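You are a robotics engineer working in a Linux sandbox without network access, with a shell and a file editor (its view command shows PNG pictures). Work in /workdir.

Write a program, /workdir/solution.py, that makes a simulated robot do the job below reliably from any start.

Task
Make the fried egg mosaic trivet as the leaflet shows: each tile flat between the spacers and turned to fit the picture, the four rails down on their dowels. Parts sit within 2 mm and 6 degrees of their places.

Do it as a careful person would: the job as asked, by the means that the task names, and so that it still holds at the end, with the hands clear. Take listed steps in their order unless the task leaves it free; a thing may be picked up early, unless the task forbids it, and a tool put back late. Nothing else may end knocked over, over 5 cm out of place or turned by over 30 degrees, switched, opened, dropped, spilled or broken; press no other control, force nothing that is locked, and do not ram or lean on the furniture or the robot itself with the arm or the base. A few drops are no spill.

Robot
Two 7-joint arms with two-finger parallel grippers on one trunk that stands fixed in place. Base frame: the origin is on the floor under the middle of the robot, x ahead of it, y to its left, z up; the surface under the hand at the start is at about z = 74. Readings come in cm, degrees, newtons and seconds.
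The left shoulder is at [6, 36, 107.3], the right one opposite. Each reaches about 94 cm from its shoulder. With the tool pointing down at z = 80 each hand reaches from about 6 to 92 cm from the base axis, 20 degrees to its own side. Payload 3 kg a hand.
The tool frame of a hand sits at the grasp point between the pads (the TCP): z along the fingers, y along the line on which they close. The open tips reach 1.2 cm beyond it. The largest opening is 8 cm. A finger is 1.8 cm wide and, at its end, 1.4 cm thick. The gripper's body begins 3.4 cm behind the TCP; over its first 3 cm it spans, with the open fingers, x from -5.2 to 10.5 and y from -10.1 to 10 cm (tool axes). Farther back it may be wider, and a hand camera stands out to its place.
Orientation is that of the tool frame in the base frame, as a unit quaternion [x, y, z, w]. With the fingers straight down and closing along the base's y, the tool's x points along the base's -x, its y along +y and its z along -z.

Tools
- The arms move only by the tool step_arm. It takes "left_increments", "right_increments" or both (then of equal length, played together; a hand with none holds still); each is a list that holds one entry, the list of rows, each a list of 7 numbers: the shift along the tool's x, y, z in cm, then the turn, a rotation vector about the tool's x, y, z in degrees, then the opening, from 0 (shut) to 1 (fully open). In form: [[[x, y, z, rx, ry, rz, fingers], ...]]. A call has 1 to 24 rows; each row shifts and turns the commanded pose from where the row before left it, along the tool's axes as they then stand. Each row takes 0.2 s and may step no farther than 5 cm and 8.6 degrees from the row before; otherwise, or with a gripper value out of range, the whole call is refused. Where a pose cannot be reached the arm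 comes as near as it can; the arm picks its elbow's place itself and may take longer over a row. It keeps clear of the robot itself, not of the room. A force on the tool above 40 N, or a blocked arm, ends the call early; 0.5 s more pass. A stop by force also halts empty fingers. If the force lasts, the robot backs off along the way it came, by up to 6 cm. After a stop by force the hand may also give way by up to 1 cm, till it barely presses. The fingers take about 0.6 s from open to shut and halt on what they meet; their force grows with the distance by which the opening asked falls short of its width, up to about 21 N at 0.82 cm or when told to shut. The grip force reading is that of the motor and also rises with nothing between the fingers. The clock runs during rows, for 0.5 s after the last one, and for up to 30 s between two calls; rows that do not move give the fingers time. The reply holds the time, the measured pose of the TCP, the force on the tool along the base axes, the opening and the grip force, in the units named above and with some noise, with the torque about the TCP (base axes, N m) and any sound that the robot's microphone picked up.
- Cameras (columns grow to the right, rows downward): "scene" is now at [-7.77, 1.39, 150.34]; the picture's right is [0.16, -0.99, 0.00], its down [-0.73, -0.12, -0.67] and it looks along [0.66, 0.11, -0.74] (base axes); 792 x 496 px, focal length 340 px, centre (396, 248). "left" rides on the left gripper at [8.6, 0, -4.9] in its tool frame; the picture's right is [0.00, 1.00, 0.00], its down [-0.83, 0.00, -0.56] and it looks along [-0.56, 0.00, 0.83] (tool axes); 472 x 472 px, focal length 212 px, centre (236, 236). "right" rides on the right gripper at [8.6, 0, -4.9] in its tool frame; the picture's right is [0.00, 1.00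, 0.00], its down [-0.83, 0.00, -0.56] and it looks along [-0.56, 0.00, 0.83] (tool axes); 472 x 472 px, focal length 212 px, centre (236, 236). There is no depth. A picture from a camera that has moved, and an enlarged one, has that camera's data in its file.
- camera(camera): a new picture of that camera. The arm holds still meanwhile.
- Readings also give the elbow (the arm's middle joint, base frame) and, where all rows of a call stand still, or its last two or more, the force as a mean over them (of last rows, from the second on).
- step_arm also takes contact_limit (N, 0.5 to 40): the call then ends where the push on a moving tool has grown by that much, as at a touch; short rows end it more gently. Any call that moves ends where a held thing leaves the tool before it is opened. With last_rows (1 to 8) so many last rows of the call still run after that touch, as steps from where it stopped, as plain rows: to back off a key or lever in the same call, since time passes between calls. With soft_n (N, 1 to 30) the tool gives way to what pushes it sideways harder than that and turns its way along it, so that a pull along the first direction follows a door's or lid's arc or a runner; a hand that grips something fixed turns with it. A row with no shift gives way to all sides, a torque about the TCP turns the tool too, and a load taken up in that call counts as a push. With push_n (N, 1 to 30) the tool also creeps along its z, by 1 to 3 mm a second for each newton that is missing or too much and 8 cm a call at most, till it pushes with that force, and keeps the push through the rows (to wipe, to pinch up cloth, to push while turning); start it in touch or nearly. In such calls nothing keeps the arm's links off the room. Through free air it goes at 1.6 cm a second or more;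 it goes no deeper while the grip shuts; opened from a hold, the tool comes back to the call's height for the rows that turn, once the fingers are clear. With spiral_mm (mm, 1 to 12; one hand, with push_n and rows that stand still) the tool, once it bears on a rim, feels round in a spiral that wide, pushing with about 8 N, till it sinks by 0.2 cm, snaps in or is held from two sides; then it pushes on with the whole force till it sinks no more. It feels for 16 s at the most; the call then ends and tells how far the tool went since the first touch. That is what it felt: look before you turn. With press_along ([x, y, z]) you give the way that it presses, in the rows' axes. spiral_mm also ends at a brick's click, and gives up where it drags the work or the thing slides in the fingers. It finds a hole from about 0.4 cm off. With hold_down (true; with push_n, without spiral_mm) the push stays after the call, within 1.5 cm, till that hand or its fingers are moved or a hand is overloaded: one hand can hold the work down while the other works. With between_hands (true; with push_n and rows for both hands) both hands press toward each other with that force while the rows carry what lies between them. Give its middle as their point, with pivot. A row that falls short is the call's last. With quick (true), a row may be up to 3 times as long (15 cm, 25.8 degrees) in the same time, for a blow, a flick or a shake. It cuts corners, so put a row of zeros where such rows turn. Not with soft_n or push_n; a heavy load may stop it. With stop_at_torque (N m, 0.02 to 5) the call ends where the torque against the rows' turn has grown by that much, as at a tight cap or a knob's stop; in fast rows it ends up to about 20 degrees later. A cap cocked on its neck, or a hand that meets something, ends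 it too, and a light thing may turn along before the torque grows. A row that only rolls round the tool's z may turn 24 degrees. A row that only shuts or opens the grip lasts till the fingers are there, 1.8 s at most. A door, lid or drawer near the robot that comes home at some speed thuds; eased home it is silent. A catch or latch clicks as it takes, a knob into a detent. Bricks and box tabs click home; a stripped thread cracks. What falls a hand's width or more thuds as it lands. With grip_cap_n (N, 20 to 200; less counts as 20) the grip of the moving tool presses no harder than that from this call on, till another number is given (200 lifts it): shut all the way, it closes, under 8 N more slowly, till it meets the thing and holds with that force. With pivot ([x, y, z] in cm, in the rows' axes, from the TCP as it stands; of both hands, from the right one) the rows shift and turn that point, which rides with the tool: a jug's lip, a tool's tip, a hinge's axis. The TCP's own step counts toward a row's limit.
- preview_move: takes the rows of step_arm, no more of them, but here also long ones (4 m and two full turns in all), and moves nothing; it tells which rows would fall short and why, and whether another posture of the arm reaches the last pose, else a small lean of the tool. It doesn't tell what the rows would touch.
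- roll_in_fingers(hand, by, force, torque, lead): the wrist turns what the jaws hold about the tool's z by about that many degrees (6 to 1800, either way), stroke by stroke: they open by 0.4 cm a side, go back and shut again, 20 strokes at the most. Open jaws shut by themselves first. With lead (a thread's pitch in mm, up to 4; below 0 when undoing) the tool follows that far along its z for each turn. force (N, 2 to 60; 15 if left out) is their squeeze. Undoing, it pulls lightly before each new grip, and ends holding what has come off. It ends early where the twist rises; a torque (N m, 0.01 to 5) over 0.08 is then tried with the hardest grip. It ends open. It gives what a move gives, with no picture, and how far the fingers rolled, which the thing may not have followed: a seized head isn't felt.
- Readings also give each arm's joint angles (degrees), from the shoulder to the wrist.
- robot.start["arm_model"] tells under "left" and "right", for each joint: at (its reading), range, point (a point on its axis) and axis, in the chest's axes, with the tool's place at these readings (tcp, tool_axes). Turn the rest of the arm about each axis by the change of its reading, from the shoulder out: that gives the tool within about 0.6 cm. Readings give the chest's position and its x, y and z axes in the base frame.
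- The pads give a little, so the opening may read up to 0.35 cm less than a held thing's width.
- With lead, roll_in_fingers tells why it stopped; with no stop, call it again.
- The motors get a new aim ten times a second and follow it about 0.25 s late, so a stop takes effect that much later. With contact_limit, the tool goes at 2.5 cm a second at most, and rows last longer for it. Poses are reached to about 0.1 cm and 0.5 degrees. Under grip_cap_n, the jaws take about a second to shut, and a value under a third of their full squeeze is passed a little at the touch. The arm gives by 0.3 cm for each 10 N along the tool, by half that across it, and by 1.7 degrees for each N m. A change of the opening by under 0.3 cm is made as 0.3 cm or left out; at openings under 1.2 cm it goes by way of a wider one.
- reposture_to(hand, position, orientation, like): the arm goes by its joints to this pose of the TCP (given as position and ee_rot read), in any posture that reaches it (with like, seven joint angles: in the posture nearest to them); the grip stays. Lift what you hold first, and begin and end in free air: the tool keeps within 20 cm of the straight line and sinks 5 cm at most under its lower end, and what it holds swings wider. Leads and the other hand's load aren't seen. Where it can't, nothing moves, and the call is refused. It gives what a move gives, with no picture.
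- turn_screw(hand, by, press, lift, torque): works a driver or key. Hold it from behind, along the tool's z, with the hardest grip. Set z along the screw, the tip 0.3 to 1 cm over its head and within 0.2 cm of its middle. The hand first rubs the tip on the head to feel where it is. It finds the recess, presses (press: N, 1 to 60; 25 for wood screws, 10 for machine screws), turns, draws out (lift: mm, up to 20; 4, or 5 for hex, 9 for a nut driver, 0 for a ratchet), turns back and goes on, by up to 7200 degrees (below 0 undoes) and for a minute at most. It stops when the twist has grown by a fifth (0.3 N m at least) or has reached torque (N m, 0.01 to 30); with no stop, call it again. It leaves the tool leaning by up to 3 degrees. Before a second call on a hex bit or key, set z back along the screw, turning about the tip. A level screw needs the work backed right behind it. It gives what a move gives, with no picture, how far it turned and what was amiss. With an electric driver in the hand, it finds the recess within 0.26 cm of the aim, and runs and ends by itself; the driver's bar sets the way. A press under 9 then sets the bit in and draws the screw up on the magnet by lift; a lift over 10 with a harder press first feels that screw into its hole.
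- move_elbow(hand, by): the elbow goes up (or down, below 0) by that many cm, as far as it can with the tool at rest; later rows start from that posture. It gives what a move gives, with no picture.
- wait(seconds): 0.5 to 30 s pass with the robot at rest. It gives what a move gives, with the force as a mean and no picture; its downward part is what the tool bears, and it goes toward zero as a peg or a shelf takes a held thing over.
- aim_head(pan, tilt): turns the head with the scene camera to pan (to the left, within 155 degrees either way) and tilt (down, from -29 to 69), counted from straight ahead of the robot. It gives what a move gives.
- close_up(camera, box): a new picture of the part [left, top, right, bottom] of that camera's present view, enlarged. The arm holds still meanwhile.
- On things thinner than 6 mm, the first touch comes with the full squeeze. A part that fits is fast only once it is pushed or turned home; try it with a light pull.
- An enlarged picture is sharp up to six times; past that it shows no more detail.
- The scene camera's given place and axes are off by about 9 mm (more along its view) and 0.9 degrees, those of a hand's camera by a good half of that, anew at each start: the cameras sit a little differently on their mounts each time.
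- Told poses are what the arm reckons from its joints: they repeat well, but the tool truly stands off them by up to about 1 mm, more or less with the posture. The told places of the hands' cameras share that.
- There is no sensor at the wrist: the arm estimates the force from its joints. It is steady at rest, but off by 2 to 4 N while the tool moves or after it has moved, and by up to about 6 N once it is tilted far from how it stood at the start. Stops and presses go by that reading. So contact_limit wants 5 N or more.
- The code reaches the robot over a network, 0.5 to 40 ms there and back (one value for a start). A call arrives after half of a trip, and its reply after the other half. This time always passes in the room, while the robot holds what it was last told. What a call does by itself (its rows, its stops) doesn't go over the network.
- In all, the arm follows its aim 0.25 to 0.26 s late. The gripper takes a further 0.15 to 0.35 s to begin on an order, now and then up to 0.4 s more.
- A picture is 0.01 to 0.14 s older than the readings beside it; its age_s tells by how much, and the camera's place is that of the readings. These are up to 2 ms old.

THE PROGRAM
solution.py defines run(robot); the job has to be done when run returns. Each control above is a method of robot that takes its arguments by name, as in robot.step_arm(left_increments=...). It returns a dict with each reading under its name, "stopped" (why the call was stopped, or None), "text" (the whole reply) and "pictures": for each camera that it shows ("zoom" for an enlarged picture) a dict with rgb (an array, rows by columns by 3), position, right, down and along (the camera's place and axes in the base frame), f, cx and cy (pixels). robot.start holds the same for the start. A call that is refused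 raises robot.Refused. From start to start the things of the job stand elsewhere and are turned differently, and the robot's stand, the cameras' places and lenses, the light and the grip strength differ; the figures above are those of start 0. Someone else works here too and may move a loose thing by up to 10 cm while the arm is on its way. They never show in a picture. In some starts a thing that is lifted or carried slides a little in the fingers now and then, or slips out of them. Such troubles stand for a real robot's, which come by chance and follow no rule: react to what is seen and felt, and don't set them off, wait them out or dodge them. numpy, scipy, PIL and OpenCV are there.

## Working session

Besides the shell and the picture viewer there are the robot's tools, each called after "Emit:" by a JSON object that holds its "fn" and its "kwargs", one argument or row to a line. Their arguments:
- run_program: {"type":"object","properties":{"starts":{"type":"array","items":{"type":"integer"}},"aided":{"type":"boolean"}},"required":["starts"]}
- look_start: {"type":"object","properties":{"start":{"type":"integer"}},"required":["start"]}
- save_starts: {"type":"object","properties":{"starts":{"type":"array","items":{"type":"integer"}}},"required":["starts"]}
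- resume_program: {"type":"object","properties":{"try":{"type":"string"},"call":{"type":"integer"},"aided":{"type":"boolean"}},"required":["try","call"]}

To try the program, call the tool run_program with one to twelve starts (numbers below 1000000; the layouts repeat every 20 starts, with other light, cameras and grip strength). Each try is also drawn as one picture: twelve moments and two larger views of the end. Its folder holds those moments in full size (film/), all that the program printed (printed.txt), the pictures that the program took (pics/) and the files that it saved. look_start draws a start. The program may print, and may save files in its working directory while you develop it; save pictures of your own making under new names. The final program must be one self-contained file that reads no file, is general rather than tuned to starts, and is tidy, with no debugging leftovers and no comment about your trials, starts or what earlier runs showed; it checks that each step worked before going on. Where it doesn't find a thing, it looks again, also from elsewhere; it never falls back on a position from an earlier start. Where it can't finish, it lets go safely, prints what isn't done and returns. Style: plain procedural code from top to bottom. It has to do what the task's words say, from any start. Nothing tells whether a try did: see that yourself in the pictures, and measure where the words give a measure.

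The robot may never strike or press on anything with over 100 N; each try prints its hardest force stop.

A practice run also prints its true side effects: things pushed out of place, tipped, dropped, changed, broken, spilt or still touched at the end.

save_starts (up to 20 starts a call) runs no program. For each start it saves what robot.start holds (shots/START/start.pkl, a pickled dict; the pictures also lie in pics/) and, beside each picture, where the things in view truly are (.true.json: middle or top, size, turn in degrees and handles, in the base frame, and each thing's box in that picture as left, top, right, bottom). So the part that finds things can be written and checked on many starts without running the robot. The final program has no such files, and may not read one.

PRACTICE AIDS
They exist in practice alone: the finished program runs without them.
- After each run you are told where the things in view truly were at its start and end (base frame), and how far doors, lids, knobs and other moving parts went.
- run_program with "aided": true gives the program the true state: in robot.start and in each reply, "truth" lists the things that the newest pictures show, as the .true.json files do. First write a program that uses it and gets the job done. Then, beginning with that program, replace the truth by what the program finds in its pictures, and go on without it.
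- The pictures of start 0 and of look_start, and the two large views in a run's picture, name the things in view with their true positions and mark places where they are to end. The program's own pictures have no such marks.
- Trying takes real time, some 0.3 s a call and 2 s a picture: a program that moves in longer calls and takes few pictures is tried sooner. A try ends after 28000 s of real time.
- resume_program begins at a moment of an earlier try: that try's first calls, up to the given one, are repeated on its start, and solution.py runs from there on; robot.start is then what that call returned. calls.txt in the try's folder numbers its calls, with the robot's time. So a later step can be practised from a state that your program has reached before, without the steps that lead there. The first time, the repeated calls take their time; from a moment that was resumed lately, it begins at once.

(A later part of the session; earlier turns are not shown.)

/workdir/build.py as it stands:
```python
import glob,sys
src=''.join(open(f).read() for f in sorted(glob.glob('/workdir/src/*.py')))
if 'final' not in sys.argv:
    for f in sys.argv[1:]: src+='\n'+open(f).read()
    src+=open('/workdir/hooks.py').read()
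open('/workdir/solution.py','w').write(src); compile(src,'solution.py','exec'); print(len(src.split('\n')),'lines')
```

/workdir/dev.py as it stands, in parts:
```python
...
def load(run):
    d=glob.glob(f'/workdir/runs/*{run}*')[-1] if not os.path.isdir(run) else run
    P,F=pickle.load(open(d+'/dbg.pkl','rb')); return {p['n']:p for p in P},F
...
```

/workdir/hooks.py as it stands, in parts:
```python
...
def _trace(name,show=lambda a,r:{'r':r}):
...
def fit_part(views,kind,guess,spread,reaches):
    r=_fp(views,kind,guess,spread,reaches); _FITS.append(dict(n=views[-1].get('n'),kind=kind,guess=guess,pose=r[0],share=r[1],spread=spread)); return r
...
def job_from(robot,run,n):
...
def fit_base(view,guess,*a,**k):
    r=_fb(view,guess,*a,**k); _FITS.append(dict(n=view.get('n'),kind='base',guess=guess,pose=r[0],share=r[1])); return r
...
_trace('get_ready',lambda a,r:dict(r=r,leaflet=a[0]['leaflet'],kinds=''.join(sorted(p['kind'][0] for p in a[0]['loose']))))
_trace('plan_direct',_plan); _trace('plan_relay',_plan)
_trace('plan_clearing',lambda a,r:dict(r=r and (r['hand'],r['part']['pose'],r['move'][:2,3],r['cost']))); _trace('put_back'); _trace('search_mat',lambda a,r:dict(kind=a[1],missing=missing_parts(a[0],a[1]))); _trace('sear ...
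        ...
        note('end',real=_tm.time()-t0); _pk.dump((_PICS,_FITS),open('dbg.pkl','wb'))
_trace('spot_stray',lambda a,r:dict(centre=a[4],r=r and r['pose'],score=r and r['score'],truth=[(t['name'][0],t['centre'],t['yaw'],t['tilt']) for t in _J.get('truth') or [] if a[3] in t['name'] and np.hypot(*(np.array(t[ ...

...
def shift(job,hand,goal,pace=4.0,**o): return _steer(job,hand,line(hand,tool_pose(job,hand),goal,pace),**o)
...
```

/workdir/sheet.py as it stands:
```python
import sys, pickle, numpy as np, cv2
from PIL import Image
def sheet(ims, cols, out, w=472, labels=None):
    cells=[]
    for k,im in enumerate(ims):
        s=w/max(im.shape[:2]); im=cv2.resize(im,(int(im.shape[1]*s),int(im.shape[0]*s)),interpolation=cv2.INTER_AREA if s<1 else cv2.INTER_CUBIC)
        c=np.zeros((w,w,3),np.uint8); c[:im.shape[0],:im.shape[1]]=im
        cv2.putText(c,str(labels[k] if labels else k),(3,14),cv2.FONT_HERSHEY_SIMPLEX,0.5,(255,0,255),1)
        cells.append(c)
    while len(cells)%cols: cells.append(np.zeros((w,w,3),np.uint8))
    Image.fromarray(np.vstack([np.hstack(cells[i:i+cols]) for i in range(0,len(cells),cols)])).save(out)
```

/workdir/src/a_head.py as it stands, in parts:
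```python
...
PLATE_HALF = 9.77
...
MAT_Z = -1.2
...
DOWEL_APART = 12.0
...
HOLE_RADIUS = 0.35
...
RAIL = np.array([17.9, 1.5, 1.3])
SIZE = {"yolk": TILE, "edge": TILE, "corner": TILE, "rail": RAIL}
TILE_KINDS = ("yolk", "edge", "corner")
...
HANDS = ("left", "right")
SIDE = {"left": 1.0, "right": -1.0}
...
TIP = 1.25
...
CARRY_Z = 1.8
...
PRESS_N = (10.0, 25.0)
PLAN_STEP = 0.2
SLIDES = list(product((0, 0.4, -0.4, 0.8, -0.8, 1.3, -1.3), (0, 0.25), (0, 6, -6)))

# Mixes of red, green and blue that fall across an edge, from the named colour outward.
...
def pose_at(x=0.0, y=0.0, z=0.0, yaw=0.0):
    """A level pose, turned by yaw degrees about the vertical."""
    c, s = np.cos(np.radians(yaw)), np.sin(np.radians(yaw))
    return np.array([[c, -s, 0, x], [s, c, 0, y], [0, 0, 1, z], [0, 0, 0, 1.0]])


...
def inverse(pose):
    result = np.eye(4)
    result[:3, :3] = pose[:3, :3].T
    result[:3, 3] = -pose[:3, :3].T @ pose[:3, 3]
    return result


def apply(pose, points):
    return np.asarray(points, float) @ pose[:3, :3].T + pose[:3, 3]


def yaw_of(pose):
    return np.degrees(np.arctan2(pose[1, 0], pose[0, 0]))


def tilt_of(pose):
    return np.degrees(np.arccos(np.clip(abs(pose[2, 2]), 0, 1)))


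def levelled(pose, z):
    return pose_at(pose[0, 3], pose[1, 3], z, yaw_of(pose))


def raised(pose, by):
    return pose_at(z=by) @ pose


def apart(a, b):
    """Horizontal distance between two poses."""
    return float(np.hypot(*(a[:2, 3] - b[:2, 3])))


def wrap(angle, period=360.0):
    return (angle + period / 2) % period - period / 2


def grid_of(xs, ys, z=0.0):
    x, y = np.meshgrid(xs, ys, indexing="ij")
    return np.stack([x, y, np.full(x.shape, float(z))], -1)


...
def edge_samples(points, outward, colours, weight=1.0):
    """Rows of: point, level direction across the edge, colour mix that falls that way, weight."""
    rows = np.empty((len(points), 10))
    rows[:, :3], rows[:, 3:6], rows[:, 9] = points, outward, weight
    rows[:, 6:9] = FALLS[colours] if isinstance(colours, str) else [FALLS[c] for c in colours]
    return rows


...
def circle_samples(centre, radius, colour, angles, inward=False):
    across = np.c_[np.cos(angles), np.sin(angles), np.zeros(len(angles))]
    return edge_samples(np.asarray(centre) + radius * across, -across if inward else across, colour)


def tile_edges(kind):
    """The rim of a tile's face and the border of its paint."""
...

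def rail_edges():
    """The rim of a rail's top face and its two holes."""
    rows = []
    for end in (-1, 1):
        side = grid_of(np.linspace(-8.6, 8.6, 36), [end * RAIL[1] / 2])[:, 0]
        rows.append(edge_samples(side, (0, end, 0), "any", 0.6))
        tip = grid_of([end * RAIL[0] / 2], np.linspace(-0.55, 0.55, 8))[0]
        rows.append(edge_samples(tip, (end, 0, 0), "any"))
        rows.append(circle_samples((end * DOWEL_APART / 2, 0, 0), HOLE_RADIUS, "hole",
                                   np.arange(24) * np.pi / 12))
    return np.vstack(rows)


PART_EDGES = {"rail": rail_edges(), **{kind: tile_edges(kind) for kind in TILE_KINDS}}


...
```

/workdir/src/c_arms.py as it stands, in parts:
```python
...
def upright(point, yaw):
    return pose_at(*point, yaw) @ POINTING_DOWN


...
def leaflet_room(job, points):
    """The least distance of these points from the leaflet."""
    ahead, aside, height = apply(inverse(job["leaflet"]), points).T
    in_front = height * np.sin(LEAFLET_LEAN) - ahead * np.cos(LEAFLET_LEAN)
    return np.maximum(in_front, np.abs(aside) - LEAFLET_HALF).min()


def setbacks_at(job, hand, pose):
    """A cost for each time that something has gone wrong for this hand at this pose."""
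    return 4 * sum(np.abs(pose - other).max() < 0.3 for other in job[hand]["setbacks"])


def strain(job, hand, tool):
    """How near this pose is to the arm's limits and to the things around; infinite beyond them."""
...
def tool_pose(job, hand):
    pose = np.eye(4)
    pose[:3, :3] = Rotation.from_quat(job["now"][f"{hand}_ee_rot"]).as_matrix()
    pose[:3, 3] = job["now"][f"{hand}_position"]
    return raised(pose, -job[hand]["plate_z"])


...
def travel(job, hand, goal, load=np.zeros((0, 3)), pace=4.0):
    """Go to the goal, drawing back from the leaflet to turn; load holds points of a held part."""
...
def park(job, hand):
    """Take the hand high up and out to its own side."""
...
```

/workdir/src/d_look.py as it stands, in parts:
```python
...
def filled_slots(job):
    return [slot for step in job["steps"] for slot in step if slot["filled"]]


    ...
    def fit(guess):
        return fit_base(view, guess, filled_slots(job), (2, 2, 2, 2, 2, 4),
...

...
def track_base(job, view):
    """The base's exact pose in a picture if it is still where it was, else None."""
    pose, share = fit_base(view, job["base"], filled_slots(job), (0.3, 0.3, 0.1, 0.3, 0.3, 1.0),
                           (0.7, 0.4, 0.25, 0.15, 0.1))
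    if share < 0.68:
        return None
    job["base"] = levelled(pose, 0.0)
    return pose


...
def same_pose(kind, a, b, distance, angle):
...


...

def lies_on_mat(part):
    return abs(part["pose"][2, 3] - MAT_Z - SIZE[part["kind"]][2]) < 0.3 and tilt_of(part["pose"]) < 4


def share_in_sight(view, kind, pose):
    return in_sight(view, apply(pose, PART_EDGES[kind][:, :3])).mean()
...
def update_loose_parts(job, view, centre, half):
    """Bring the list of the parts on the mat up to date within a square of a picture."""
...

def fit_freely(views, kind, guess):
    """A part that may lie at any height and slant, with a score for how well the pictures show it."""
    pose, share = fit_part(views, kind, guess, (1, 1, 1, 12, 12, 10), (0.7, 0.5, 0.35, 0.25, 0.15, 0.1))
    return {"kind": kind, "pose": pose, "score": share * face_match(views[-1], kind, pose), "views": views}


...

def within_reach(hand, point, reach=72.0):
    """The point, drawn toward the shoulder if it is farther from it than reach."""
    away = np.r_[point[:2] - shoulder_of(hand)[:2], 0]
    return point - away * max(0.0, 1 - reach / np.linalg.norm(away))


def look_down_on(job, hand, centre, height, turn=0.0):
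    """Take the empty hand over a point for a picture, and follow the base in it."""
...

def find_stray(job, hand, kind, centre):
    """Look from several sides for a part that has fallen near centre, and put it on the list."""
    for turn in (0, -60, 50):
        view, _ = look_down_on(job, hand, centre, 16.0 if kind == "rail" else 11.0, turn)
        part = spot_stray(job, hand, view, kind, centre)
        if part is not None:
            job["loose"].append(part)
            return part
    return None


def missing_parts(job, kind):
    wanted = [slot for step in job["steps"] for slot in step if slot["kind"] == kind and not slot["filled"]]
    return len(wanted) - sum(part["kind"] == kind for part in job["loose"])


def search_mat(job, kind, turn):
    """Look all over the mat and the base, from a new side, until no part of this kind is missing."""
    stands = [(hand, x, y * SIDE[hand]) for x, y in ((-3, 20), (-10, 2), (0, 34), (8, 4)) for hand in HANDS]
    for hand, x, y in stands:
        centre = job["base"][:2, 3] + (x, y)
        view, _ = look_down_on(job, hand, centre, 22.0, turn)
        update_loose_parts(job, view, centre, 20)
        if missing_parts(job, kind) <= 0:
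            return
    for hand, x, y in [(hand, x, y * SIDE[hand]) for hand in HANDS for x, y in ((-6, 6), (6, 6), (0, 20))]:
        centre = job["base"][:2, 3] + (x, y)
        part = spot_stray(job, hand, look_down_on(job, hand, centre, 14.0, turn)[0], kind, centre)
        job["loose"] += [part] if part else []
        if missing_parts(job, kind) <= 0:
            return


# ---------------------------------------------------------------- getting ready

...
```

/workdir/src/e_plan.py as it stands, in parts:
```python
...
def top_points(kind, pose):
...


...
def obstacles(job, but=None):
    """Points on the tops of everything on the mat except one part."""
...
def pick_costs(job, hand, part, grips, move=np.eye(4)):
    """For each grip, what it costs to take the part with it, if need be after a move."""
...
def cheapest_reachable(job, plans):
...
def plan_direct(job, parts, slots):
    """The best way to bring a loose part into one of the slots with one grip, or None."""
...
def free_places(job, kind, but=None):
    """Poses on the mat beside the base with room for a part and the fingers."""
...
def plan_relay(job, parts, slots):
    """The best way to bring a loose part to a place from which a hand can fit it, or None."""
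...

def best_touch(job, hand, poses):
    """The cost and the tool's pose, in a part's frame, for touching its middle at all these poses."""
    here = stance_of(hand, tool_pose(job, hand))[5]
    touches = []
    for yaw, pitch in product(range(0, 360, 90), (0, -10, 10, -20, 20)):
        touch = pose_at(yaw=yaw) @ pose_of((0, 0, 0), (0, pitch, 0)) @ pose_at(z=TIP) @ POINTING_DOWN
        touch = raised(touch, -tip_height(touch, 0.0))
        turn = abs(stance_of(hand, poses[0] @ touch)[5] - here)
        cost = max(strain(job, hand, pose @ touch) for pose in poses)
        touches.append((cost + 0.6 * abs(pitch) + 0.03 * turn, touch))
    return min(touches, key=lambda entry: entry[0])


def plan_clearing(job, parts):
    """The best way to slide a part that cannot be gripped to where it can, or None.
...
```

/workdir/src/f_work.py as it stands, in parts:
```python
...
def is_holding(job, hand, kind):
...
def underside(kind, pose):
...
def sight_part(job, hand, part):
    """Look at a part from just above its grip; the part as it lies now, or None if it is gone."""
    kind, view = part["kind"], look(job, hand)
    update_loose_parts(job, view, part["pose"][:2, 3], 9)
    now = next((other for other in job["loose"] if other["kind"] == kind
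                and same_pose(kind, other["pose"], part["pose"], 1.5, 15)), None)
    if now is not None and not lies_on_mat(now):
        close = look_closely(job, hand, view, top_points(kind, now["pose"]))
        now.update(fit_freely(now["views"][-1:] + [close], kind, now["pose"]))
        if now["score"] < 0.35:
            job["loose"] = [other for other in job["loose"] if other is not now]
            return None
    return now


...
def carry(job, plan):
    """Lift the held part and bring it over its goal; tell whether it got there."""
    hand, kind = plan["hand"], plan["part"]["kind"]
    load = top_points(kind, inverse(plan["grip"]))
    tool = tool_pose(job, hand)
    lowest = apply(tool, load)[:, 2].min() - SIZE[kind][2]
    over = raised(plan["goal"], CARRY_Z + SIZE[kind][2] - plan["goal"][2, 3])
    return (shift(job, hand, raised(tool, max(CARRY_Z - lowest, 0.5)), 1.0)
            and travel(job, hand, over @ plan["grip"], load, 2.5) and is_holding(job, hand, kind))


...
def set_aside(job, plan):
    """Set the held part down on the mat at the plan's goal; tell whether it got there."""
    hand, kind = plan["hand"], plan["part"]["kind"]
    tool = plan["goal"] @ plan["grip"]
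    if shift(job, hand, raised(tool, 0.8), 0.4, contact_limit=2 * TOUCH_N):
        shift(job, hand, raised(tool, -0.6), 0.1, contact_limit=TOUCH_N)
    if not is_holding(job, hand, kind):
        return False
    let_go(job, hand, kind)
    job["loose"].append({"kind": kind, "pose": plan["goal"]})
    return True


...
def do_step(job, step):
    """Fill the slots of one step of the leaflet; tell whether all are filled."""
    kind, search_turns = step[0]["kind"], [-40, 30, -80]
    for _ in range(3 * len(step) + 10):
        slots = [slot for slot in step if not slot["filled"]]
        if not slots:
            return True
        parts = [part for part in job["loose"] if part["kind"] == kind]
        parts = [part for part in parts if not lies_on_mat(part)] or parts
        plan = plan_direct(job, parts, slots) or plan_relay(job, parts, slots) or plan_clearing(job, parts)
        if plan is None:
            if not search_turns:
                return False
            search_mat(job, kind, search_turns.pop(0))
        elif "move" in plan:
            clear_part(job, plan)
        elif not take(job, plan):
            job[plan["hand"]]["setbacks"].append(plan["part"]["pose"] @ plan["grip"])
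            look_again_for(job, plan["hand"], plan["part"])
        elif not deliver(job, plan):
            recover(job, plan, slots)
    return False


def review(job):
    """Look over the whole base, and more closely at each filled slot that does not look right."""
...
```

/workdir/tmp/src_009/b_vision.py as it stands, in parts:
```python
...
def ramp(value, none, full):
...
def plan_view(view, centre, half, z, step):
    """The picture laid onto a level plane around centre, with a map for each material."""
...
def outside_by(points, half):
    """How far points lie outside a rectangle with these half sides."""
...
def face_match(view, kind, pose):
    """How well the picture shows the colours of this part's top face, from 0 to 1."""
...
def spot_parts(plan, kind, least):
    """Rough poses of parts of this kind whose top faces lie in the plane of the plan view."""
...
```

```bash
cd /workdir && cp -r src tmp/src_013 && python - <<'EOF'
import re
def sub(path, old, new, count=1):
    s=open(path).read()
    assert old in s, (path, old[:60])
    open(path,'w').write(s.replace(old,new,count))

# ---- model of a rail on its side
sub('src/a_head.py','''PART_EDGES = {"rail": rail_edges(), **{kind: tile_edges(kind) for kind in TILE_KINDS}}
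''','''PART_EDGES = {"rail": rail_edges(RAIL[1], True), "rail on its side": rail_edges(RAIL[2], False),
              **{kind: tile_edges(kind) for kind in TILE_KINDS}}
''')
sub('src/a_head.py','''def rail_edges():
    """The rim of a rail's top face and its two holes."""
    rows = []
    for end in (-1, 1):
        side = grid_of(np.linspace(-8.6, 8.6, 36), [end * RAIL[1] / 2])[:, 0]
        rows.append(edge_samples(side, (0, end, 0), "any", 0.6))
        tip = grid_of([end * RAIL[0] / 2], np.linspace(-0.55, 0.55, 8))[0]
        rows.append(edge_samples(tip, (end, 0, 0), "any"))
        rows.append(circle_samples((end * DOWEL_APART / 2, 0, 0), HOLE_RADIUS, "hole",
                                   np.arange(24) * np.pi / 12))
    return np.vstack(rows)
''','''def rail_edges(width, holes):
    """The rim of a face of a rail and, if it has them, its two holes."""
    rows = []
    for end in (-1, 1):
        side = grid_of(np.linspace(-8.6, 8.6, 36), [end * width / 2])[:, 0]
        rows.append(edge_samples(side, (0, end, 0), "any", 0.6))
        tip = grid_of([end * RAIL[0] / 2], np.linspace(-1, 1, 8) * (width / 2 - 0.2))[0]
        rows.append(edge_samples(tip, (end, 0, 0), "any"))
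        if holes:
            rows.append(circle_samples((end * DOWEL_APART / 2, 0, 0), HOLE_RADIUS, "hole",
                                       np.arange(24) * np.pi / 12))
    return np.vstack(rows)
''')

# ---- base tracking
sub('src/d_look.py','''    pose, share = fit_base(view, job["base"], filled_slots(job), (0.3, 0.3, 0.1, 0.3, 0.3, 1.0),
                           (0.7, 0.4, 0.25, 0.15, 0.1))
    if share < 0.68:
''','''    fits = [fit_base(view, job["base"], filled_slots(job), (0.3, 0.3, 0.1, 0.3, 0.3, 1.0), reaches)
            for reaches in ((0.7, 0.4, 0.25, 0.15, 0.1), (0.25, 0.15, 0.1, 0.1))]
    pose, share = max(fits, key=lambda fit: fit[1])
    if share < 0.68:
''')
sub('src/d_look.py','''def lies_on_mat(part):
    return abs(part["pose"][2, 3] - MAT_Z - SIZE[part["kind"]][2]) < 0.3 and tilt_of(part["pose"]) < 4
''','''def lies_on_mat(part):
    """Whether a part lies flat on the mat with its face up; any other loose part is a stray."""
    height = part["pose"][2, 3] - SIZE[part["kind"]][2]
    return abs(height - MAT_Z) < 0.3 and tilt_of(part["pose"]) < 4 and not part.get("on_side")
''')
s=open('src/d_look.py').read()
a=s.index('def fit_freely'); b=s.index('def within_reach')
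s=s[:a]+'''def fit_freely(views, kind, guess, on_side=False):
    """A part that may lie at any height and slant, with a score for how well the pictures show it."""
    pose, share = fit_part(views, "rail on its side" if on_side else kind, guess,
                           (1, 1, 1, 3 if on_side else 12, 12, 10), (0.7, 0.5, 0.35, 0.25, 0.15, 0.1))
    face = max(face_match(view, kind, pose) for view in views)
    return {"kind": kind, "pose": pose, "score": share * face, "views": views, "on_side": on_side}


def is_new_and_possible(job, part):
    """Whether a part is on no list yet, and neither floats nor is sunk into what lies under it."""
    kind, pose = part["kind"], part["pose"]
    if any(other["kind"] == kind and same_pose(kind, pose, other["pose"], 0.6, 8) for other in job["loose"]):
        return False
    points = top_points(kind, inverse(job["base"]) @ pose @ pose_at(z=-SIZE[kind][2] / 2))
    floor = np.where(outside_by(points, PLATE_HALF - 0.2) < 0, 0.0, MAT_Z)
    for slot in filled_slots(job):
        size = SIZE[slot["kind"]]
        floor[outside_by(apply(inverse(slot["local"]), points), size[:2] / 2 - 0.2) < 0] = size[2]
    return 0.05 < (points[:, 2] - floor).min() < 2.6 and leaflet_room(job, [pose[:3, 3]]) > 0


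def spot_stray(job, views, kind, centre):
    """The part of this kind near centre that two pictures agree on, whatever it lies on, or None."""
    def likeliest(parts, count):
        best = []
        for part in sorted(parts, key=lambda part: -part["score"]):
            repeated = any(same_pose(kind, part["pose"], other["pose"], 0.3, 4) for other in best)
            if not repeated and is_new_and_possible(job, part):
                best.append(part)
        return best[:count]

    guesses = []
    for view, under in product(views, (MAT_Z, -0.3, 0.5, 1.0)):
        plan = plan_view(view, centre, [8 + SIZE[kind][0] / 2] * 2, under + SIZE[kind][2], PLAN_STEP)
        poses = [pose for pose in spot_parts(plan, kind, 0.45)
                 if is_new_and_possible(job, {"kind": kind, "pose": pose})]
        guesses += [(view, pose) for pose in poses[:10]]
    for on_side in (False, True) if kind == "rail" else (False,):
        rough = likeliest([fit_freely([view], kind, pose, on_side) for view, pose in guesses], 8)
        best = likeliest([fit_freely(views, kind, part["pose"], on_side) for part in rough], 1)
        if best and best[0]["score"] > STRAY_SCORE[kind == "rail"]:
            return best[0]
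    return None


'''+s[b:]
a=s.index('def find_stray'); b=s.index('def missing_parts')
s=s[:a]+'''def find_stray(job, hand, kind, centre, turns=(0, -60, 50)):
    """Look from several sides for a part that has fallen near centre, and put it on the list."""
    views = []
    for turn in turns:
        view, _ = look_down_on(job, hand, centre, 16.0 if kind == "rail" else 11.0, turn)
        for earlier in views:
            part = spot_stray(job, [earlier, view], kind, centre)
            if part is not None:
                job["loose"].append(part)
                return part
        views.append(view)
    update_loose_parts(job, views[0], centre, 16)
    return None


'''+s[b:]
a=s.index('def search_mat'); b=s.index('# ---------------------------------------------------------------- getting ready')
s=s[:a]+'''def search_mat(job, kind, turn):
    """Look all over the mat and the base, from a new side, until all parts of this kind are found."""
    job["loose"] = [part for part in job["loose"] if part["kind"] != kind]
    for (x, y), hand in product(((-3, 20), (-10, 2), (0, 34), (8, 4)), HANDS):
        if missing_parts(job, kind) > 0:
            centre = job["base"][:2, 3] + (x, y * SIDE[hand])
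            update_loose_parts(job, look_down_on(job, hand, centre, 22.0, turn)[0], centre, 20)
    for hand, (x, y) in product(HANDS, ((-7, 7), (7, 7), (0, 20))):
        if missing_parts(job, kind) > 0:
            find_stray(job, hand, kind, job["base"][:2, 3] + (x, y * SIDE[hand]), (turn, turn + 55))


'''+s[b:]
open('src/d_look.py','w').write(s)
sub('src/a_head.py','PLAN_STEP = 0.2\n','PLAN_STEP = 0.2\nSTRAY_SCORE = (0.4, 0.55)\n')

# ---- plans
sub('src/e_plan.py','''def best_touch(job, hand, poses):''','''def upright_grips(part):
    """Grips with an upright tool across the more level axis of a leaning part, with their costs."""
    kind, grips = part["kind"], []
    offsets = np.arange(-7.5, 7.6, 1.5) if kind == "rail" else (0.0, -0.7, 0.7, -1.3, 1.3)
    for turn, offset, depth in product(range(0, 360, 180 if kind == "rail" else 90), offsets, (0.6, 0.3, 0.0)):
        frame = part["pose"] @ pose_at(yaw=turn)
        across = frame[:3, 1]
        middle = apply(frame, (offset, 0, -SIZE[kind][2] / 2))
        tool = upright(middle + (0, 0, TIP - depth), np.degrees(np.arctan2(-across[0], across[1])))
        faces_away = tool[:3, 0] @ frame[:3, 2] < 0
        if abs(across[2]) < 0.55:
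            cost = 5 * abs(offset) / SIZE[kind][0] + 10 * abs(across[2]) - 3 * depth + 3 * faces_away
            grips.append((inverse(part["pose"]) @ tool, cost))
    return grips


def plan_rescue(job, parts):
    """The best way to lift a leaning part just as it leans and to let it tip flat on the mat, or None."""
    plans = []
    for hand, part in product(HANDS, [part for part in parts if not lies_on_mat(part)]):
        kind, grips = part["kind"], upright_grips(part)
        lean = inverse(levelled(part["pose"], part["pose"][2, 3])) @ part["pose"]
        lean = raised(lean, -SIZE[kind][2] - top_points(kind, underside(kind, lean))[:, 2].min())
        takes, places = pick_costs(job, hand, part, grips), free_places(job, kind, part)
        for n in [n for n in np.argsort(takes)[:3] if np.isfinite(takes[n])]:
            for place in places:
                cost = (takes[n] + strain(job, hand, place @ lean @ grips[n][0]) + 0.1 * apart(place, part["pose"])
                        + 0.01 * abs(wrap(yaw_of(place) - yaw_of(part["pose"]))))
                if np.isfinite(cost):
                    plans.append({"hand": hand, "part": part, "grip": grips[n][0], "slot": None,
                                  "goal": place @ lean, "cost": cost})
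    return cheapest_reachable(job, plans)


def best_touch(job, hand, poses):''')
s=open('src/e_plan.py').read()
s+='''

def plan_roll(job, part):
    """The best way to roll a rail off its side, with a finger on its top, or None."""
    start = levelled(part["pose"], part["pose"][2, 3])
    points = obstacles(job, part)
    points = points[points[:, 2] > start[2, 3] - RAIL[2] + 0.3]
    plans = []
    for hand, side in product(HANDS, (-1, 1)):
        goal = start @ pose_at(y=side * ROLL_WAY)
        room = outside_by(apply(inverse(goal), points), RAIL[:2] / 2).min(initial=9.0)
        cost = best_touch(job, hand, [start, goal])[0] + 8 * ramp(room, 3, -1) + setbacks_at(job, hand, goal)
        if np.isfinite(cost):
            plans.append({"hand": hand, "part": part, "move": goal @ inverse(start), "cost": cost})
    return min(plans, key=lambda plan: plan["cost"], default=None)


def plan_next(job, slots):
    """What to do next to fill one of these slots, or None; strays come first."""
    parts = [part for part in job["loose"] if part["kind"] == slots[0]["kind"]]
    parts = [part for part in parts if not lies_on_mat(part)] or parts
    if parts and parts[0].get("on_side"):
        return plan_roll(job, parts[0])
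    direct = plan_direct(job, parts, slots)
    if direct and direct["cost"] < EASY_COST:
        return direct
    relay = plan_relay(job, parts, slots)
    if direct and (not relay or direct["cost"] < relay["cost"] + RELAY_COST):
        return direct
    return relay or plan_rescue(job, parts) or plan_clearing(job, parts)
'''
open('src/e_plan.py','w').write(s)
sub('src/a_head.py','PLAN_STEP = 0.2\n','ROLL_WAY = 2.2\nEASY_COST = 7.0\nRELAY_COST = 3.0\nPLAN_STEP = 0.2\n')

sub('src/f_work.py','''        parts = [part for part in job["loose"] if part["kind"] == kind]
        parts = [part for part in parts if not lies_on_mat(part)] or parts
        plan = plan_direct(job, parts, slots) or plan_relay(job, parts, slots) or plan_clearing(job, parts)
''','''        plan = plan_next(job, slots)
''')
sub('src/f_work.py','''    load = top_points(kind, inverse(plan["grip"]))
    tool = tool_pose(job, hand)
    lowest = apply(tool, load)[:, 2].min() - SIZE[kind][2]
    over = raised(plan["goal"], CARRY_Z + SIZE[kind][2] - plan["goal"][2, 3])
    return (shift(job, hand, raised(tool, max(CARRY_Z - lowest, 0.5)), 1.0)
            and travel(job, hand, over @ plan["grip"], load, 2.5) and is_holding(job, hand, kind))
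''','''    load = top_points(kind, underside(kind, inverse(plan["grip"])))

    def lifted(tool):
        return raised(tool, max(CARRY_Z - apply(tool, load)[:, 2].min(), 0.5))

    return (shift(job, hand, lifted(tool_pose(job, hand)), 1.0)
            and travel(job, hand, lifted(plan["goal"] @ plan["grip"]), load, 2.5)
            and is_holding(job, hand, kind))
''')
sub('src/f_work.py','''    job["loose"].append({"kind": kind, "pose": plan["goal"]})''','''    job["loose"].append({"kind": kind, "pose": levelled(plan["goal"], MAT_Z + SIZE[kind][2])})''')
sub('src/f_work.py','''now.update(fit_freely(now["views"][-1:] + [close], kind, now["pose"]))''','''now.update(fit_freely(now["views"][-2:] + [close], kind, now["pose"]))''')
s=open('hooks.py').read()
s=s.replace("_trace('plan_direct',_plan); _trace('plan_relay',_plan)","_trace('plan_direct',_plan); _trace('plan_relay',_plan); _trace('plan_rescue',_plan)\n_trace('plan_roll',lambda a,r:dict(r=r and (r['hand'],r['part']['pose'],r['move'][:2,3],r['cost'])))")
s=s.replace("dict(centre=a[4],r=r and r['pose'],score=r and r['score'],truth=[(t['name'][0],t['centre'],t['yaw'],t['tilt']) for t in _J.get('truth') or [] if a[3] in t['name'] and np.hypot(*(np.array(t['centre'][:2])-a[4]))<7])","dict(centre=a[3],r=r and r['pose'],score=r and r['score'],side=r and r['on_side'],truth=[(t['name'][0],t['centre'],t['yaw'],t['tilt']) for t in _J.get('truth') or [] if a[2] in t['name'] and np.hypot(*(np.array(t['centre'][:2])-a[3]))<7])")
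open('hooks.py','w').write(s)
EOF
cat exp.py 2>/dev/null | head -30; cat lg2.sh; ls runs; for r in 013_start1 013_start13 013_start4; do echo == $r; grep -n "INJECT\|spot_stray" runs/$r/log.txt | tail -4 | cut -c1-220; done
```

```text
def experiment(robot):
    job=job_from(robot,'011_start0',447); job['steps'][5][1]['filled']=True
    print(do_step(job,job['steps'][5])); review(job)
    for hand in HANDS: park(job,hand)
python /workdir/lg.py "$@" | grep -v -E '^[0-9]+ [lr] [a-z0-9 ]+ c[0-9.]+( off[-0-9.,]+)?( h)+ d[0-9.]+ l[-0-9.]+ ok$' | grep -v -E 'survey hand.* n=[0-9]|travel r=False|carry r=False|pressed height=-?(0|\.0[0-9]) touched=True|it sank and bears|^ ok$'
002_start2
003_start2
004_start2
005_start2
006_start0
006_start10
006_start13
006_start14
006_start4
006_start5
006_start6
006_start9
007_start2
008_start2
008_start5
009_start2
009_start5
010_start2
011_start0
011_start10
012_start0
013_start1
013_start13
013_start4
013_start9
== 013_start1
62: 209  270.1 INJECT at=[2.55 -7.34]
65: 214  275.1 spot_stray centre=[68.89 -6.05] r=[69.03 -6.04 1.20 0.40 0.02 -170.54] score=1.00 truth=((e, (68.90, -6.20, 76.80), -171.00, 0), (e, (72.20, -0.80, 76.40), -89.00, 0))
96: 305  389.2 INJECT at=[-5.11 -7.59]
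99: 310  395.4 spot_stray centre=[61.84 -6.67] r=[62.93 -8.82 1.12 28.53 -48.56 126.78] score=1.00 truth=((c, (62.70, -8.70, 76.90), 145.00, 45))
== 013_start13
51: 171  229.1 INJECT at=[-2.11 7.55]
54: 176  232.4 spot_stray centre=[66.16 6.89] r=[62.06 9.72 1.00 -27.92 -40.69 -131.90] score=1.00 truth=((e, (70.40, 5.60, 76.40), 3.00, 0))
== 013_start4
234: 649  852.2 spot_stray centre=[73.20 31.59] r=[69.14 18.95 0.15 -8.83 -3.53 12.16] score=0.69 truth=()
240: 657  870.3 spot_stray centre=[76.76 16.53] r=[74.77 30.52 0.48 17.92 -23.54 108.52] score=0.72 truth=()
244: 665  878.9 spot_stray centre=[74.80 30.59] r=[74.07 30.64 2.09 14.25 -6.63 106.42] score=0.57 truth=()
248: 673  888.0 spot_stray centre=[74.13 30.54] r=[68.44 20.03 2.08 1.01 2.57 9.22] score=0.72 truth=()
```

```bash
cd /workdir && grep -n "INJECT" runs/013_start4/log.txt | tail -5; sed -n 196,215p runs/013_start4/log.txt | cut -c1-200; cat > exp.py <<'EOF'
def experiment(robot):
    run_, n, kind, hand = open('/workdir/exp.txt').read().split(); n=int(n)
    job=job_from(robot,run_,n)
    P,F=_pk.load(open(f'/workdir/runs/{run_}/dbg.pkl','rb'))
    last=[p for p in P if p['n']<=n][-1]
    near=min([p for p in job['loose'] if p['kind']==kind],key=lambda p:apart(p['pose'],last['tool']))
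    job['loose']=[p for p in job['loose'] if p is not near and lies_on_mat(p)]
    step=[st for st in job['steps'] if not all(s['filled'] for s in st)][0]
    find_stray(job,hand,kind,tool_pose(job,hand)[:2,3])
    print(do_step(job,step)); review(job)
    for hand in HANDS: park(job,hand)
EOF
echo 0 > inject.txt; echo "013_start1 305 corner right" > exp.txt; sed -n 90,100p runs/013_start1/log.txt | cut -c1-160; sed -n 46,52p runs/013_start13/log.txt | cut -c1-160; python build.py exp.py
```

```text
90: 295  375.5 INJECT at=[-6.62 -7.43]
112: 366  478.3 INJECT at=[5.99 5.22]
134: 438  567.9 INJECT at=[-9.03 -0.78]
177: 538  715.1 INJECT at=[3.78 12.35]
191: 562  750.3 INJECT at=[11.65 7.46]
 569  756.0 settle r=False
 569  756.0 plan_direct r=None
 569  756.0 plan_relay r=None
 569  756.0 plan_clearing r=(left, [75.71 23.06 0.13 -3.43 -4.44 97.54], [-1.59 11.89], 4.97)
 572  761.4 STOP why=in row 14 (left hand): the force on the tool changed by as much as  at=[75.73 23.09 77.53] F=[-0.90 3.20 1.20] w=0.00
 573  769.9 slid z=-0.08 F=[2.00 1.60 7.60]
 577  773.9 search_base r=[66.30 28.21 -0.10 -0.19 0.00 10.63]
 578  773.9 spot_stray centre=[74.12 34.95] r=[73.87 31.34 2.08 5.52 -2.29 102.75] score=0.63 truth=((f, (73.80, 40.30, 75.60), 10.00, 90))
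 579  773.9 plan_direct hand=left to=far rail part=[73.87 31.34] grip=[0.00 0.00 0.55 0.00 -0.00 180.00] cost=1.61
 582  778.7 sight_part r=None
 582  778.7 take r=False
 586  783.5 spot_stray centre=[73.84 31.31] r=[74.93 30.75 -0.10 -9.41 -7.68 99.50] score=0.59 truth=()
 586  783.5 plan_direct r=None
 586  783.5 plan_relay r=None
 586  783.5 plan_clearing r=(left, [74.93 30.75 -0.10 -9.41 -7.68 99.50], [2.78 7.50], 6.53)
 589  790.0 STOP why=in row 14 (left hand): the force on the tool changed by as much as  at=[74.99 30.79 77.21] F=[0.40 0.20 1.30] w=0.00
 590  798.6 slid z=-1.24 F=[-0.80 -6.20 7.50]
 596  802.6 spot_stray centre=[77.71 38.25] r=[73.94 31.67 3.33 -6.81 -34.31 98.08] score=0.55 truth=((f, (73.80, 40.40, 75.60), 10.00, 90))
 597  802.6 plan_direct hand=left to=far rail part=[73.94 31.67] grip=[1.50 -0.00 0.55 0.00 -0.00 180.00] cost=2.48
 600  807.1 sight_part r=[0.00 0.00 0.00 0.00 0.00 0.00]
 289  366.4 sight_held ok=(True, True) held=([0.00 -0.02 -0.06 -0.42 0.14 -0.05], 1.00) base=([0.04 0.23 -0.03 -0.00 -0.05 0.19], 0.91)
 291  367.4 STOP why=in row 14 (right hand): the force on the tool changed by as much as at=[60.13 8.06 78.11] F=[0.90 0.40 -0.20] w=3.48
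 291  370.8 down kind=corner depth=0.41 left=0.40 miss=[-0.07 0.03 -0.40 0.16 0.16 0.12]
 296  374.3 slot name=near left corner tile off=[0.05 0.04 -0.06 -0.35 0.05 0.31] share=1.00 face=1.00
 297  374.3 plan_direct hand=right to=near right corner tile part=[67.90 -14.19] grip=[0.70 0.00 0.77 0.00 -0.00 0.00] cost=3.25
 299  377.5 sight_part r=[0.06 0.00 -0.01 -0.01 0.01 -0.20]
 305  389.2 INJECT at=[-5.11 -7.59]
 305  389.2 travel r=False
 305  389.2 carry r=False
 310  395.4 spot_stray centre=[61.84 -6.67] r=[62.93 -8.82 1.12 28.53 -48.56 126.78] score=1.00 truth=((c, (62.70, -8.70, 76.90), 145.00, 45))
 310  395.4 plan_direct r=None
 152  203.0 insert r=False
 156  208.7 STOP why=in row 11 (left hand): the force on the tool changed by as much as  at=[69.26 22.48 76.62] F=[-0.40 -0.80 0.40] w=3.49
 159  214.6 put_back r=True
 163  218.4 plan_direct hand=left to=far edge tile 1 part=[54.49 14.35] grip=[0.00 0.00 0.77 0.00 -0.00 90.00] cost=2.11
 165  220.9 sight_part r=[-0.06 0.02 -0.02 0.00 -0.01 -0.11]
 171  229.1 INJECT at=[-2.11 7.55]
 171  229.1 travel r=False
1836 lines
```

Emit:
{"fn": "resume_program", "kwargs": {
  "try": "013_start1",
  "call": 305,
  "aided": true
}}

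```text
start 1: the program ran to its end; ended at 492 s after 80 calls; force stops 0; side effects: none; picture: runs/014_start1/film.png
truly, at the start (base frame, cm): trivet base middle [66.2, 1.2, 75.9], turned -90.0 degrees; yolk tile middle [52.6, 24.1, 75.2], turned -90.0 degrees; edge tile middle [66.1, 15.0, 75.2], turned -92.0 degrees; edge tile middle [60.3, -14.4, 75.2], turned -93.0 degrees; corner tile middle [67.8, -14.3, 75.2], turned 4.0 degrees; frame rail middle [51.2, 1.1, 75.4], turned -90.0 degrees; yolk tile middle [60.1, 24.1, 75.2], turned -91.0 degrees; edge tile middle [75.4, -21.8, 75.2], turned -89.0 degrees; edge tile middle [67.6, 24.2, 75.2], turned 2.0 degrees; corner tile middle [67.9, -21.8, 75.2], turned 5.0 degrees; frame rail middle [79.4, 1.3, 75.4], turned -90.0 degrees; yolk tile middle [60.1, 16.6, 75.2], turned 86.0 degrees; edge tile middle [52.9, -21.9, 75.2], turned 178.0 degrees; edge tile middle [52.8, -14.4, 75.2], turned -5.0 degrees; corner tile middle [60.4, -21.9, 75.2], turned -1.0 degrees; frame rail middle [64.0, 32.6, 75.4], turned 0.0 degrees
truly, at the end (base frame, cm): trivet base middle [66.2, 1.2, 75.9], turned -90.0 degrees; yolk tile middle [68.2, -0.8, 76.4], turned -90.0 degrees; edge tile middle [68.2, 7.2, 76.4], turned 1.0 degrees; edge tile middle [60.3, -0.8, 76.4], turned 91.0 degrees; corner tile middle [60.3, -4.9, 76.4], turned -179.0 degrees; frame rail middle [51.2, 1.1, 75.4], turned -90.0 degrees; yolk tile middle [64.2, -0.9, 76.4], turned -180.0 degrees; edge tile middle [68.2, -4.9, 76.4], turned -179.0 degrees; edge tile middle [64.3, 7.1, 76.4], turned 0.0 degrees; corner tile middle [72.2, 7.2, 76.4], turned 1.0 degrees; frame rail middle [79.4, 1.3, 75.4], turned -90.0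 degrees; yolk tile middle [68.3, 3.2, 76.4], turned 0.0 degrees; edge tile middle [72.3, -0.8, 76.4], turned -89.0 degrees; edge tile middle [60.2, 3.2, 76.4], turned 90.0 degrees; corner tile middle [60.2, 7.1, 76.4], turned 91.0 degrees; frame rail middle [64.0, 32.6, 75.4], turned 0.0 degrees
True
```

```bash
cd /workdir && head -20 runs/014_start1/log.txt | cut -c1-200; echo "013_start4 562 rail left" > exp.txt
```

```text
   6  398.1 spot_stray centre=[61.22 -6.33] r=[62.84 -8.61 1.44 18.14 -33.38 116.41] score=0.40 side=False truth=((c, (62.70, -8.70, 76.90), 145.00, 45))
   6  398.1 plan_direct r=None
   7  398.1 plan_relay hand=right to=[68.38 -14.70 -0.30 0.00 0.00 0.49] part=[62.84 -8.61] grip=[0.92 0.00 0.69 0.00 10.00 0.00] cost=7.90
  10  402.0 sight_part r=[0.00 0.00 0.00 0.00 0.00 0.00]
  18  416.3 STOP why=in row 13 (right hand): the force on the tool changed by as much as at=[69.31 -14.69 76.35] F=[-0.50 0.10 0.20] w=3.51
  22  423.1 plan_direct hand=right to=near right corner tile part=[68.38 -14.70] grip=[0.70 0.00 0.77 0.00 -0.00 0.00] cost=2.58
  24  424.3 sight_part r=[0.05 0.12 -0.01 -0.01 0.01 -0.50]
  32  436.6 sight_held ok=(True, True) held=([-0.14 -0.01 0.08 -0.25 -0.48 -0.40], 1.00) base=([-0.00 -0.06 -0.01 0.23 -0.23 -0.09], 0.95)
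  34  437.6 STOP why=in row 10 (right hand): the force on the tool changed by as much as at=[59.45 -4.83 78.15] F=[0.00 -0.40 0.30] w=3.50
  34  440.2 down kind=corner depth=0.57 left=0.60 miss=[-0.00 -0.02 -0.60 -0.00 -0.00 -0.25]
  39  443.9 slot name=near right corner tile off=[-0.02 -0.01 -0.03 -0.20 -0.00 0.41] share=1.00 face=1.00
  40  443.9 plan_direct hand=right to=far right corner tile part=[75.44 -14.12] grip=[0.70 -0.00 0.77 0.00 -0.00 180.00] cost=3.10
  42  445.9 sight_part r=[-0.06 -0.11 -0.02 0.01 0.00 -1.42]
  50  455.8 sight_held ok=(True, True) held=([-0.09 0.03 0.11 1.11 -0.67 1.12], 0.83) base=([-0.02 0.04 -0.05 -0.01 -0.23 0.04], 0.89)
  52  457.0 STOP why=in row 12 (right hand): the force on the tool changed by as much as at=[72.17 -5.43 78.16] F=[0.80 1.00 2.90] w=3.50
  52  459.9 down kind=corner depth=0.59 left=0.61 miss=[-0.02 0.05 -0.61 -0.00 0.00 0.13]
  57  463.2 slot name=far right corner tile off=[-0.10 0.02 -0.09 -0.34 0.25 0.77] share=1.00 face=1.00
  58  463.2 plan_direct hand=right to=far left corner tile part=[68.01 -21.71] grip=[-0.00 -0.70 0.77 0.00 -0.00 90.00] cost=5.82
  60  465.3 sight_part r=[-0.07 0.00 0.01 0.01 0.01 0.50]
  68  475.4 sight_held ok=(True, True) held=([0.07 -0.04 0.07 -0.32 -0.52 -0.66], 0.90) base=([0.03 -0.01 -0.03 -0.22 0.08 -0.08], 0.91)
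```

```bash
cd /workdir && cat dev.py | head -60; cat multi.py
```

```text
import pickle, sys, time, json, glob
from PIL import Image
from sheet import sheet
import os
SRC=''.join(open(f).read() for f in sorted(glob.glob('/workdir/src/*.py')))
exec(SRC)
np.set_printoptions(suppress=True,linewidth=160)
def toolpose(p):
    T=np.eye(4); T[:3,:3]=Rotation.from_quat(p['quat']).as_matrix(); T[:3,3]=p['tcp']; return T
def draw(view, pts, im=None, col=(255,0,0), s=2, raw=None):
    if im is None:
        im=cv2.resize(raw if raw is not None else np.clip(view['rgb'],0,255).astype(np.uint8),None,fx=s,fy=s,interpolation=cv2.INTER_CUBIC)
    for u,v in project(view,pts)[0].reshape(-1,2):
        if 0<=u*s<im.shape[1] and 0<=v*s<im.shape[0]: cv2.circle(im,(int(u*s*16-8),int(v*s*16-8)),12,col,-1,cv2.LINE_AA,4)
    return im
def truths(s):
    out=[]
    for f in glob.glob(f'shots/{s}/pics/*.true.json'):
        for t in json.load(open(f))['things']:
            if not any(t['centre']==o['centre'] for o in out): out.append(t)
    return out
def load(run):
    d=glob.glob(f'/workdir/runs/*{run}*')[-1] if not os.path.isdir(run) else run
    P,F=pickle.load(open(d+'/dbg.pkl','rb')); return {p['n']:p for p in P},F
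def pview(p):
    pic=dict(p['pic'],rgb=cv2.imdecode(p['jpg'],1)); a=p['arm']
    v=view_of(pic,a['plate_z'],a['mount'],a['tint'],hand_boxes(p['tool'],p['width'])); v['raw']=pic['rgb']; return v
exec(open('/workdir/dev.py').read())
ims=[];lab=[];C={}
for a in sys.argv[1:]:
    run,n=a.split(':')[:2]; n=int(n)
    if run not in C: C[run]=load(run)
    P,F=C[run]; n=max(k for k in P if k<=n); v=pview(P[n]); im=cv2.resize(v['raw'],None,fx=2,fy=2,interpolation=cv2.INTER_CUBIC)
    for f in [f for f in F if f['n']==n][-1:] if a.endswith(':f') else ():
        pts=base_edges(apply(inverse(f['pose']),v['camera'][:3,3]),True)[:,:3] if f['kind']=='base' else PART_EDGES[f['kind']][:,:3]
        draw(v,apply(f['pose'],pts),im,(255,0,0) if f['share']>.5 else (255,0,255))
    ims.append(im); lab.append(f'{run[-7:]} {n}')
c=min(len(ims),3 if len(ims) in(3,5,6,9) else 2 if len(ims)<=4 else 4)
sheet(ims,c,'/workdir/tmp/a.png',{1:800,2:620,3:480,4:380}[c],lab)
```

Emit:
{"fn": "resume_program", "kwargs": {
  "try": "013_start4",
  "call": 562,
  "aided": true
}}

```text
start 4: the program ran to its end; ended at 1207 s after 259 calls; force stops 0; side effects: none; picture: runs/015_start4/film.png
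truly, at the start (base frame, cm): trivet base middle [72.4, 13.0, 75.9], turned -93.0 degrees; yolk tile middle [60.0, 36.6, 75.2], turned -93.0 degrees; edge tile middle [74.6, 28.4, 75.2], turned 174.0 degrees; edge tile middle [65.6, -2.2, 75.2], turned -97.0 degrees; corner tile middle [73.1, -2.6, 75.2], turned 1.0 degrees; frame rail middle [57.4, 13.7, 75.4], turned -93.0 degrees; yolk tile middle [67.5, 36.3, 75.2], turned -94.0 degrees; edge tile middle [80.3, -10.4, 75.2], turned -92.0 degrees; edge tile middle [75.0, 35.9, 75.2], turned -2.0 degrees; corner tile middle [72.8, -10.0, 75.2], turned 2.0 degrees; frame rail middle [85.6, 12.4, 75.4], turned -93.0 degrees; yolk tile middle [67.1, 28.8, 75.2], turned 83.0 degrees; edge tile middle [57.8, -9.3, 75.2], turned 175.0 degrees; edge tile middle [59.2, -1.1, 75.2], turned 25.0 degrees; corner tile middle [65.3, -9.7, 75.2], turned -4.0 degrees; frame rail middle [71.9, 44.6, 75.4], turned -3.0 degrees
truly, at the end (base frame, cm): trivet base middle [67.0, 21.0, 75.9], turned -82.0 degrees; yolk tile middle [65.3, 18.7, 76.4], turned -172.0 degrees; edge tile middle [72.7, 23.9, 76.4], turned -83.0 degrees; edge tile middle [64.3, 26.7, 76.4], turned 8.0 degrees; corner tile middle [72.2, 27.7, 76.4], turned 8.0 degrees; frame rail middle [58.2, 19.0, 76.6], turned -82.0 degrees; yolk tile middle [64.8, 22.7, 76.4], turned 98.0 degrees; edge tile middle [65.9, 14.8, 76.4], turned -172.0 degrees; edge tile middle [68.2, 27.2, 76.4], turned 7.0 degrees; corner tile middle [61.9, 14.3, 76.4], turned -172.0 degrees; frame rail middle [75.8, 23.0, 76.6], turned -82.0 degrees; yolk tile middle [68.7, 23.3, 76.4], turned 8.0 degrees; edge tile middle [69.8, 15.3, 76.4], turned -172.0 degrees; edge tile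 middle [61.4, 18.2, 76.4], turned 98.0 degrees; corner tile middle [60.3, 26.1, 76.4], turned 98.0 degrees; frame rail middle [69.0, 12.2, 76.6], turned 8.0 degrees
True
```

```bash
cd /workdir && cut -c1-190 runs/015_start4/log.txt | head -60
```

```text
   6  756.9 spot_stray centre=[77.68 29.92] r=[74.84 33.20 0.23 0.55 0.26 177.41] score=0.98 side=True truth=((f, (74.80, 33.20, 75.60), -3.00, 90))
   6  756.9 plan_roll r=(left, [74.84 33.20 0.23 0.55 0.26 177.41], [0.10 2.20], 1.68)
   9  762.4 STOP why=in row 14 (left hand): the force on the tool changed by as much as  at=[74.78 33.23 77.55] F=[-0.30 1.50 0.90] w=0.00
  10  770.9 slid z=0.33 F=[-1.50 1.60 8.20]
  16  779.2 spot_stray centre=[74.94 35.40] r=[74.92 33.86 0.35 12.47 0.28 -1.77] score=0.57 side=False truth=((f, (74.90, 33.80, 75.60), -2.00, 90))
  17  779.2 plan_direct hand=left to=far rail part=[74.92 33.86] grip=[3.00 0.00 0.55 0.00 -0.00 0.00] cost=3.05
  20  783.2 sight_part r=[0.00 0.00 0.00 0.00 0.00 0.00]
  27  792.8 sight_held ok=(False, True) held=([0.21 0.01 -0.36 0.13 -2.44 -0.57], 0.54) base=([-0.07 -0.09 -0.11 -0.07 0.10 0.10], 0.89)
  27  792.8 insert r=False
  31  799.0 STOP why=in row 13 (left hand): the force on the tool changed by as much as  at=[74.23 5.82 76.63] F=[0.00 -0.10 2.40] w=1.21
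  34  805.0 put_back r=True
  38  808.2 plan_direct hand=left to=far rail part=[71.18 5.38] grip=[0.00 0.00 0.55 0.00 -0.00 0.00] cost=1.98
  40  810.5 sight_part r=None
  40  810.5 take r=False
  43  814.3 plan_direct r=None
  43  814.3 plan_relay r=None
  43  814.3 plan_rescue r=None
  43  814.3 plan_clearing r=None
  79  887.1 spot_stray centre=[60.11 28.08] r=[67.06 14.01 2.87 -8.11 -0.43 7.44] score=0.70 side=True truth=()
  79  887.1 search_mat kind=rail missing=0
  79  887.1 plan_roll r=(left, [67.06 14.01 2.87 -8.11 -0.43 7.44], [0.29 -2.18], 0.02)
  88  902.8 spot_stray centre=[67.35 11.83] r=[71.21 5.44 0.36 8.30 1.10 7.13] score=0.63 side=False truth=((f, (69.00, 12.20, 76.60), 8.00, 0))
  89  902.8 plan_direct hand=left to=far rail part=[71.21 5.44] grip=[0.00 0.00 0.55 0.00 -0.00 180.00] cost=1.72
  92  907.7 sight_part r=[0.00 0.00 0.00 0.00 0.00 0.00]
  99  917.9 sight_held ok=(False, True) held=([0.02 -0.00 -0.48 0.12 0.54 -0.18], 0.47) base=([-0.02 0.00 -0.12 -0.10 0.06 0.13], 0.94)
  99  917.9 insert r=False
 103  924.0 STOP why=in row 11 (left hand): the force on the tool changed by as much as  at=[66.81 37.10 76.65] F=[0.50 1.00 0.50] w=1.21
 106  930.2 put_back r=True
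 110  936.5 plan_direct hand=left to=far rail part=[66.87 37.09] grip=[-1.50 0.00 0.55 0.00 -0.00 0.00] cost=2.73
 112  938.7 sight_part r=None
 112  938.7 take r=False
 115  942.0 plan_direct r=None
 115  942.0 plan_relay r=None
 115  942.0 plan_rescue r=None
 115  942.0 plan_clearing r=None
 151 1013.6 spot_stray centre=[60.09 28.01] r=[66.98 37.12 0.18 -5.52 -0.62 7.71] score=0.61 side=False truth=()
 151 1013.6 search_mat kind=rail missing=0
 152 1013.6 plan_direct hand=left to=far rail part=[66.98 37.12] grip=[1.50 0.00 0.55 0.00 -0.00 0.00] cost=2.59
 155 1017.9 sight_part r=[0.00 0.00 0.00 0.00 0.00 0.00]
 162 1027.7 sight_held ok=(False, True) held=([-0.44 0.04 -0.49 0.03 0.33 -0.18], 0.52) base=([-0.05 -0.03 -0.08 -0.14 0.01 0.13], 0.92)
 162 1027.7 insert r=False
 166 1033.8 STOP why=in row 14 (left hand): the force on the tool changed by as much as  at=[72.61 5.64 76.55] F=[0.50 1.90 0.70] w=1.21
 169 1040.1 put_back r=True
 173 1043.4 plan_direct hand=left to=far rail part=[71.15 5.39] grip=[-1.50 0.00 0.55 0.00 -0.00 0.00] cost=2.74
 175 1045.6 sight_part r=None
 175 1045.6 take r=False
 178 1049.3 plan_direct r=None
 178 1049.3 plan_relay r=None
 178 1049.3 plan_rescue r=None
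 178 1049.3 plan_clearing r=None
 214 1131.6 spot_stray centre=[60.10 28.09] r=[58.50 22.26 4.74 5.53 -2.59 96.59] score=0.61 side=True truth=()
 214 1131.6 search_mat kind=rail missing=0
 214 1131.6 plan_roll r=(left, [58.50 22.26 4.74 5.53 -2.59 96.59], [2.19 0.25], 1.21)
 223 1147.3 spot_stray centre=[60.68 22.51] r=[71.05 5.48 0.28 -4.25 0.07 7.62] score=0.99 side=True truth=((f, (58.20, 19.00, 76.60), -82.00, 0))
 223 1147.3 plan_roll r=(left, [71.05 5.48 0.28 -4.25 0.07 7.62], [0.29 -2.18], 0.26)
 226 1153.0 STOP why=in row 15 (left hand): the force on the tool changed by as much as  at=[71.16 5.43 77.54] F=[1.10 -0.70 0.10] w=0.00
 227 1161.6 slid z=-0.29 F=[-1.10 -0.30 0.50]
 233 1168.8 spot_stray centre=[71.34 3.30] r=[71.23 4.84 0.00 -7.48 -0.21 5.34] score=0.79 side=False truth=((f, (71.20, 4.80, 75.40), 5.00, 0))
 234 1168.8 plan_direct hand=left to=far rail part=[71.23 4.84] grip=[-1.50 0.00 0.55 0.00 -0.00 0.00] cost=2.30
 237 1173.3 sight_part r=[0.00 0.00 0.00 0.00 0.00 0.00]
```

```bash
cd /workdir && python multi.py 015_start4:6:f 015_start4:16:f 015_start4:233:f 014_start1:6:f
```

```text
(no output)
```

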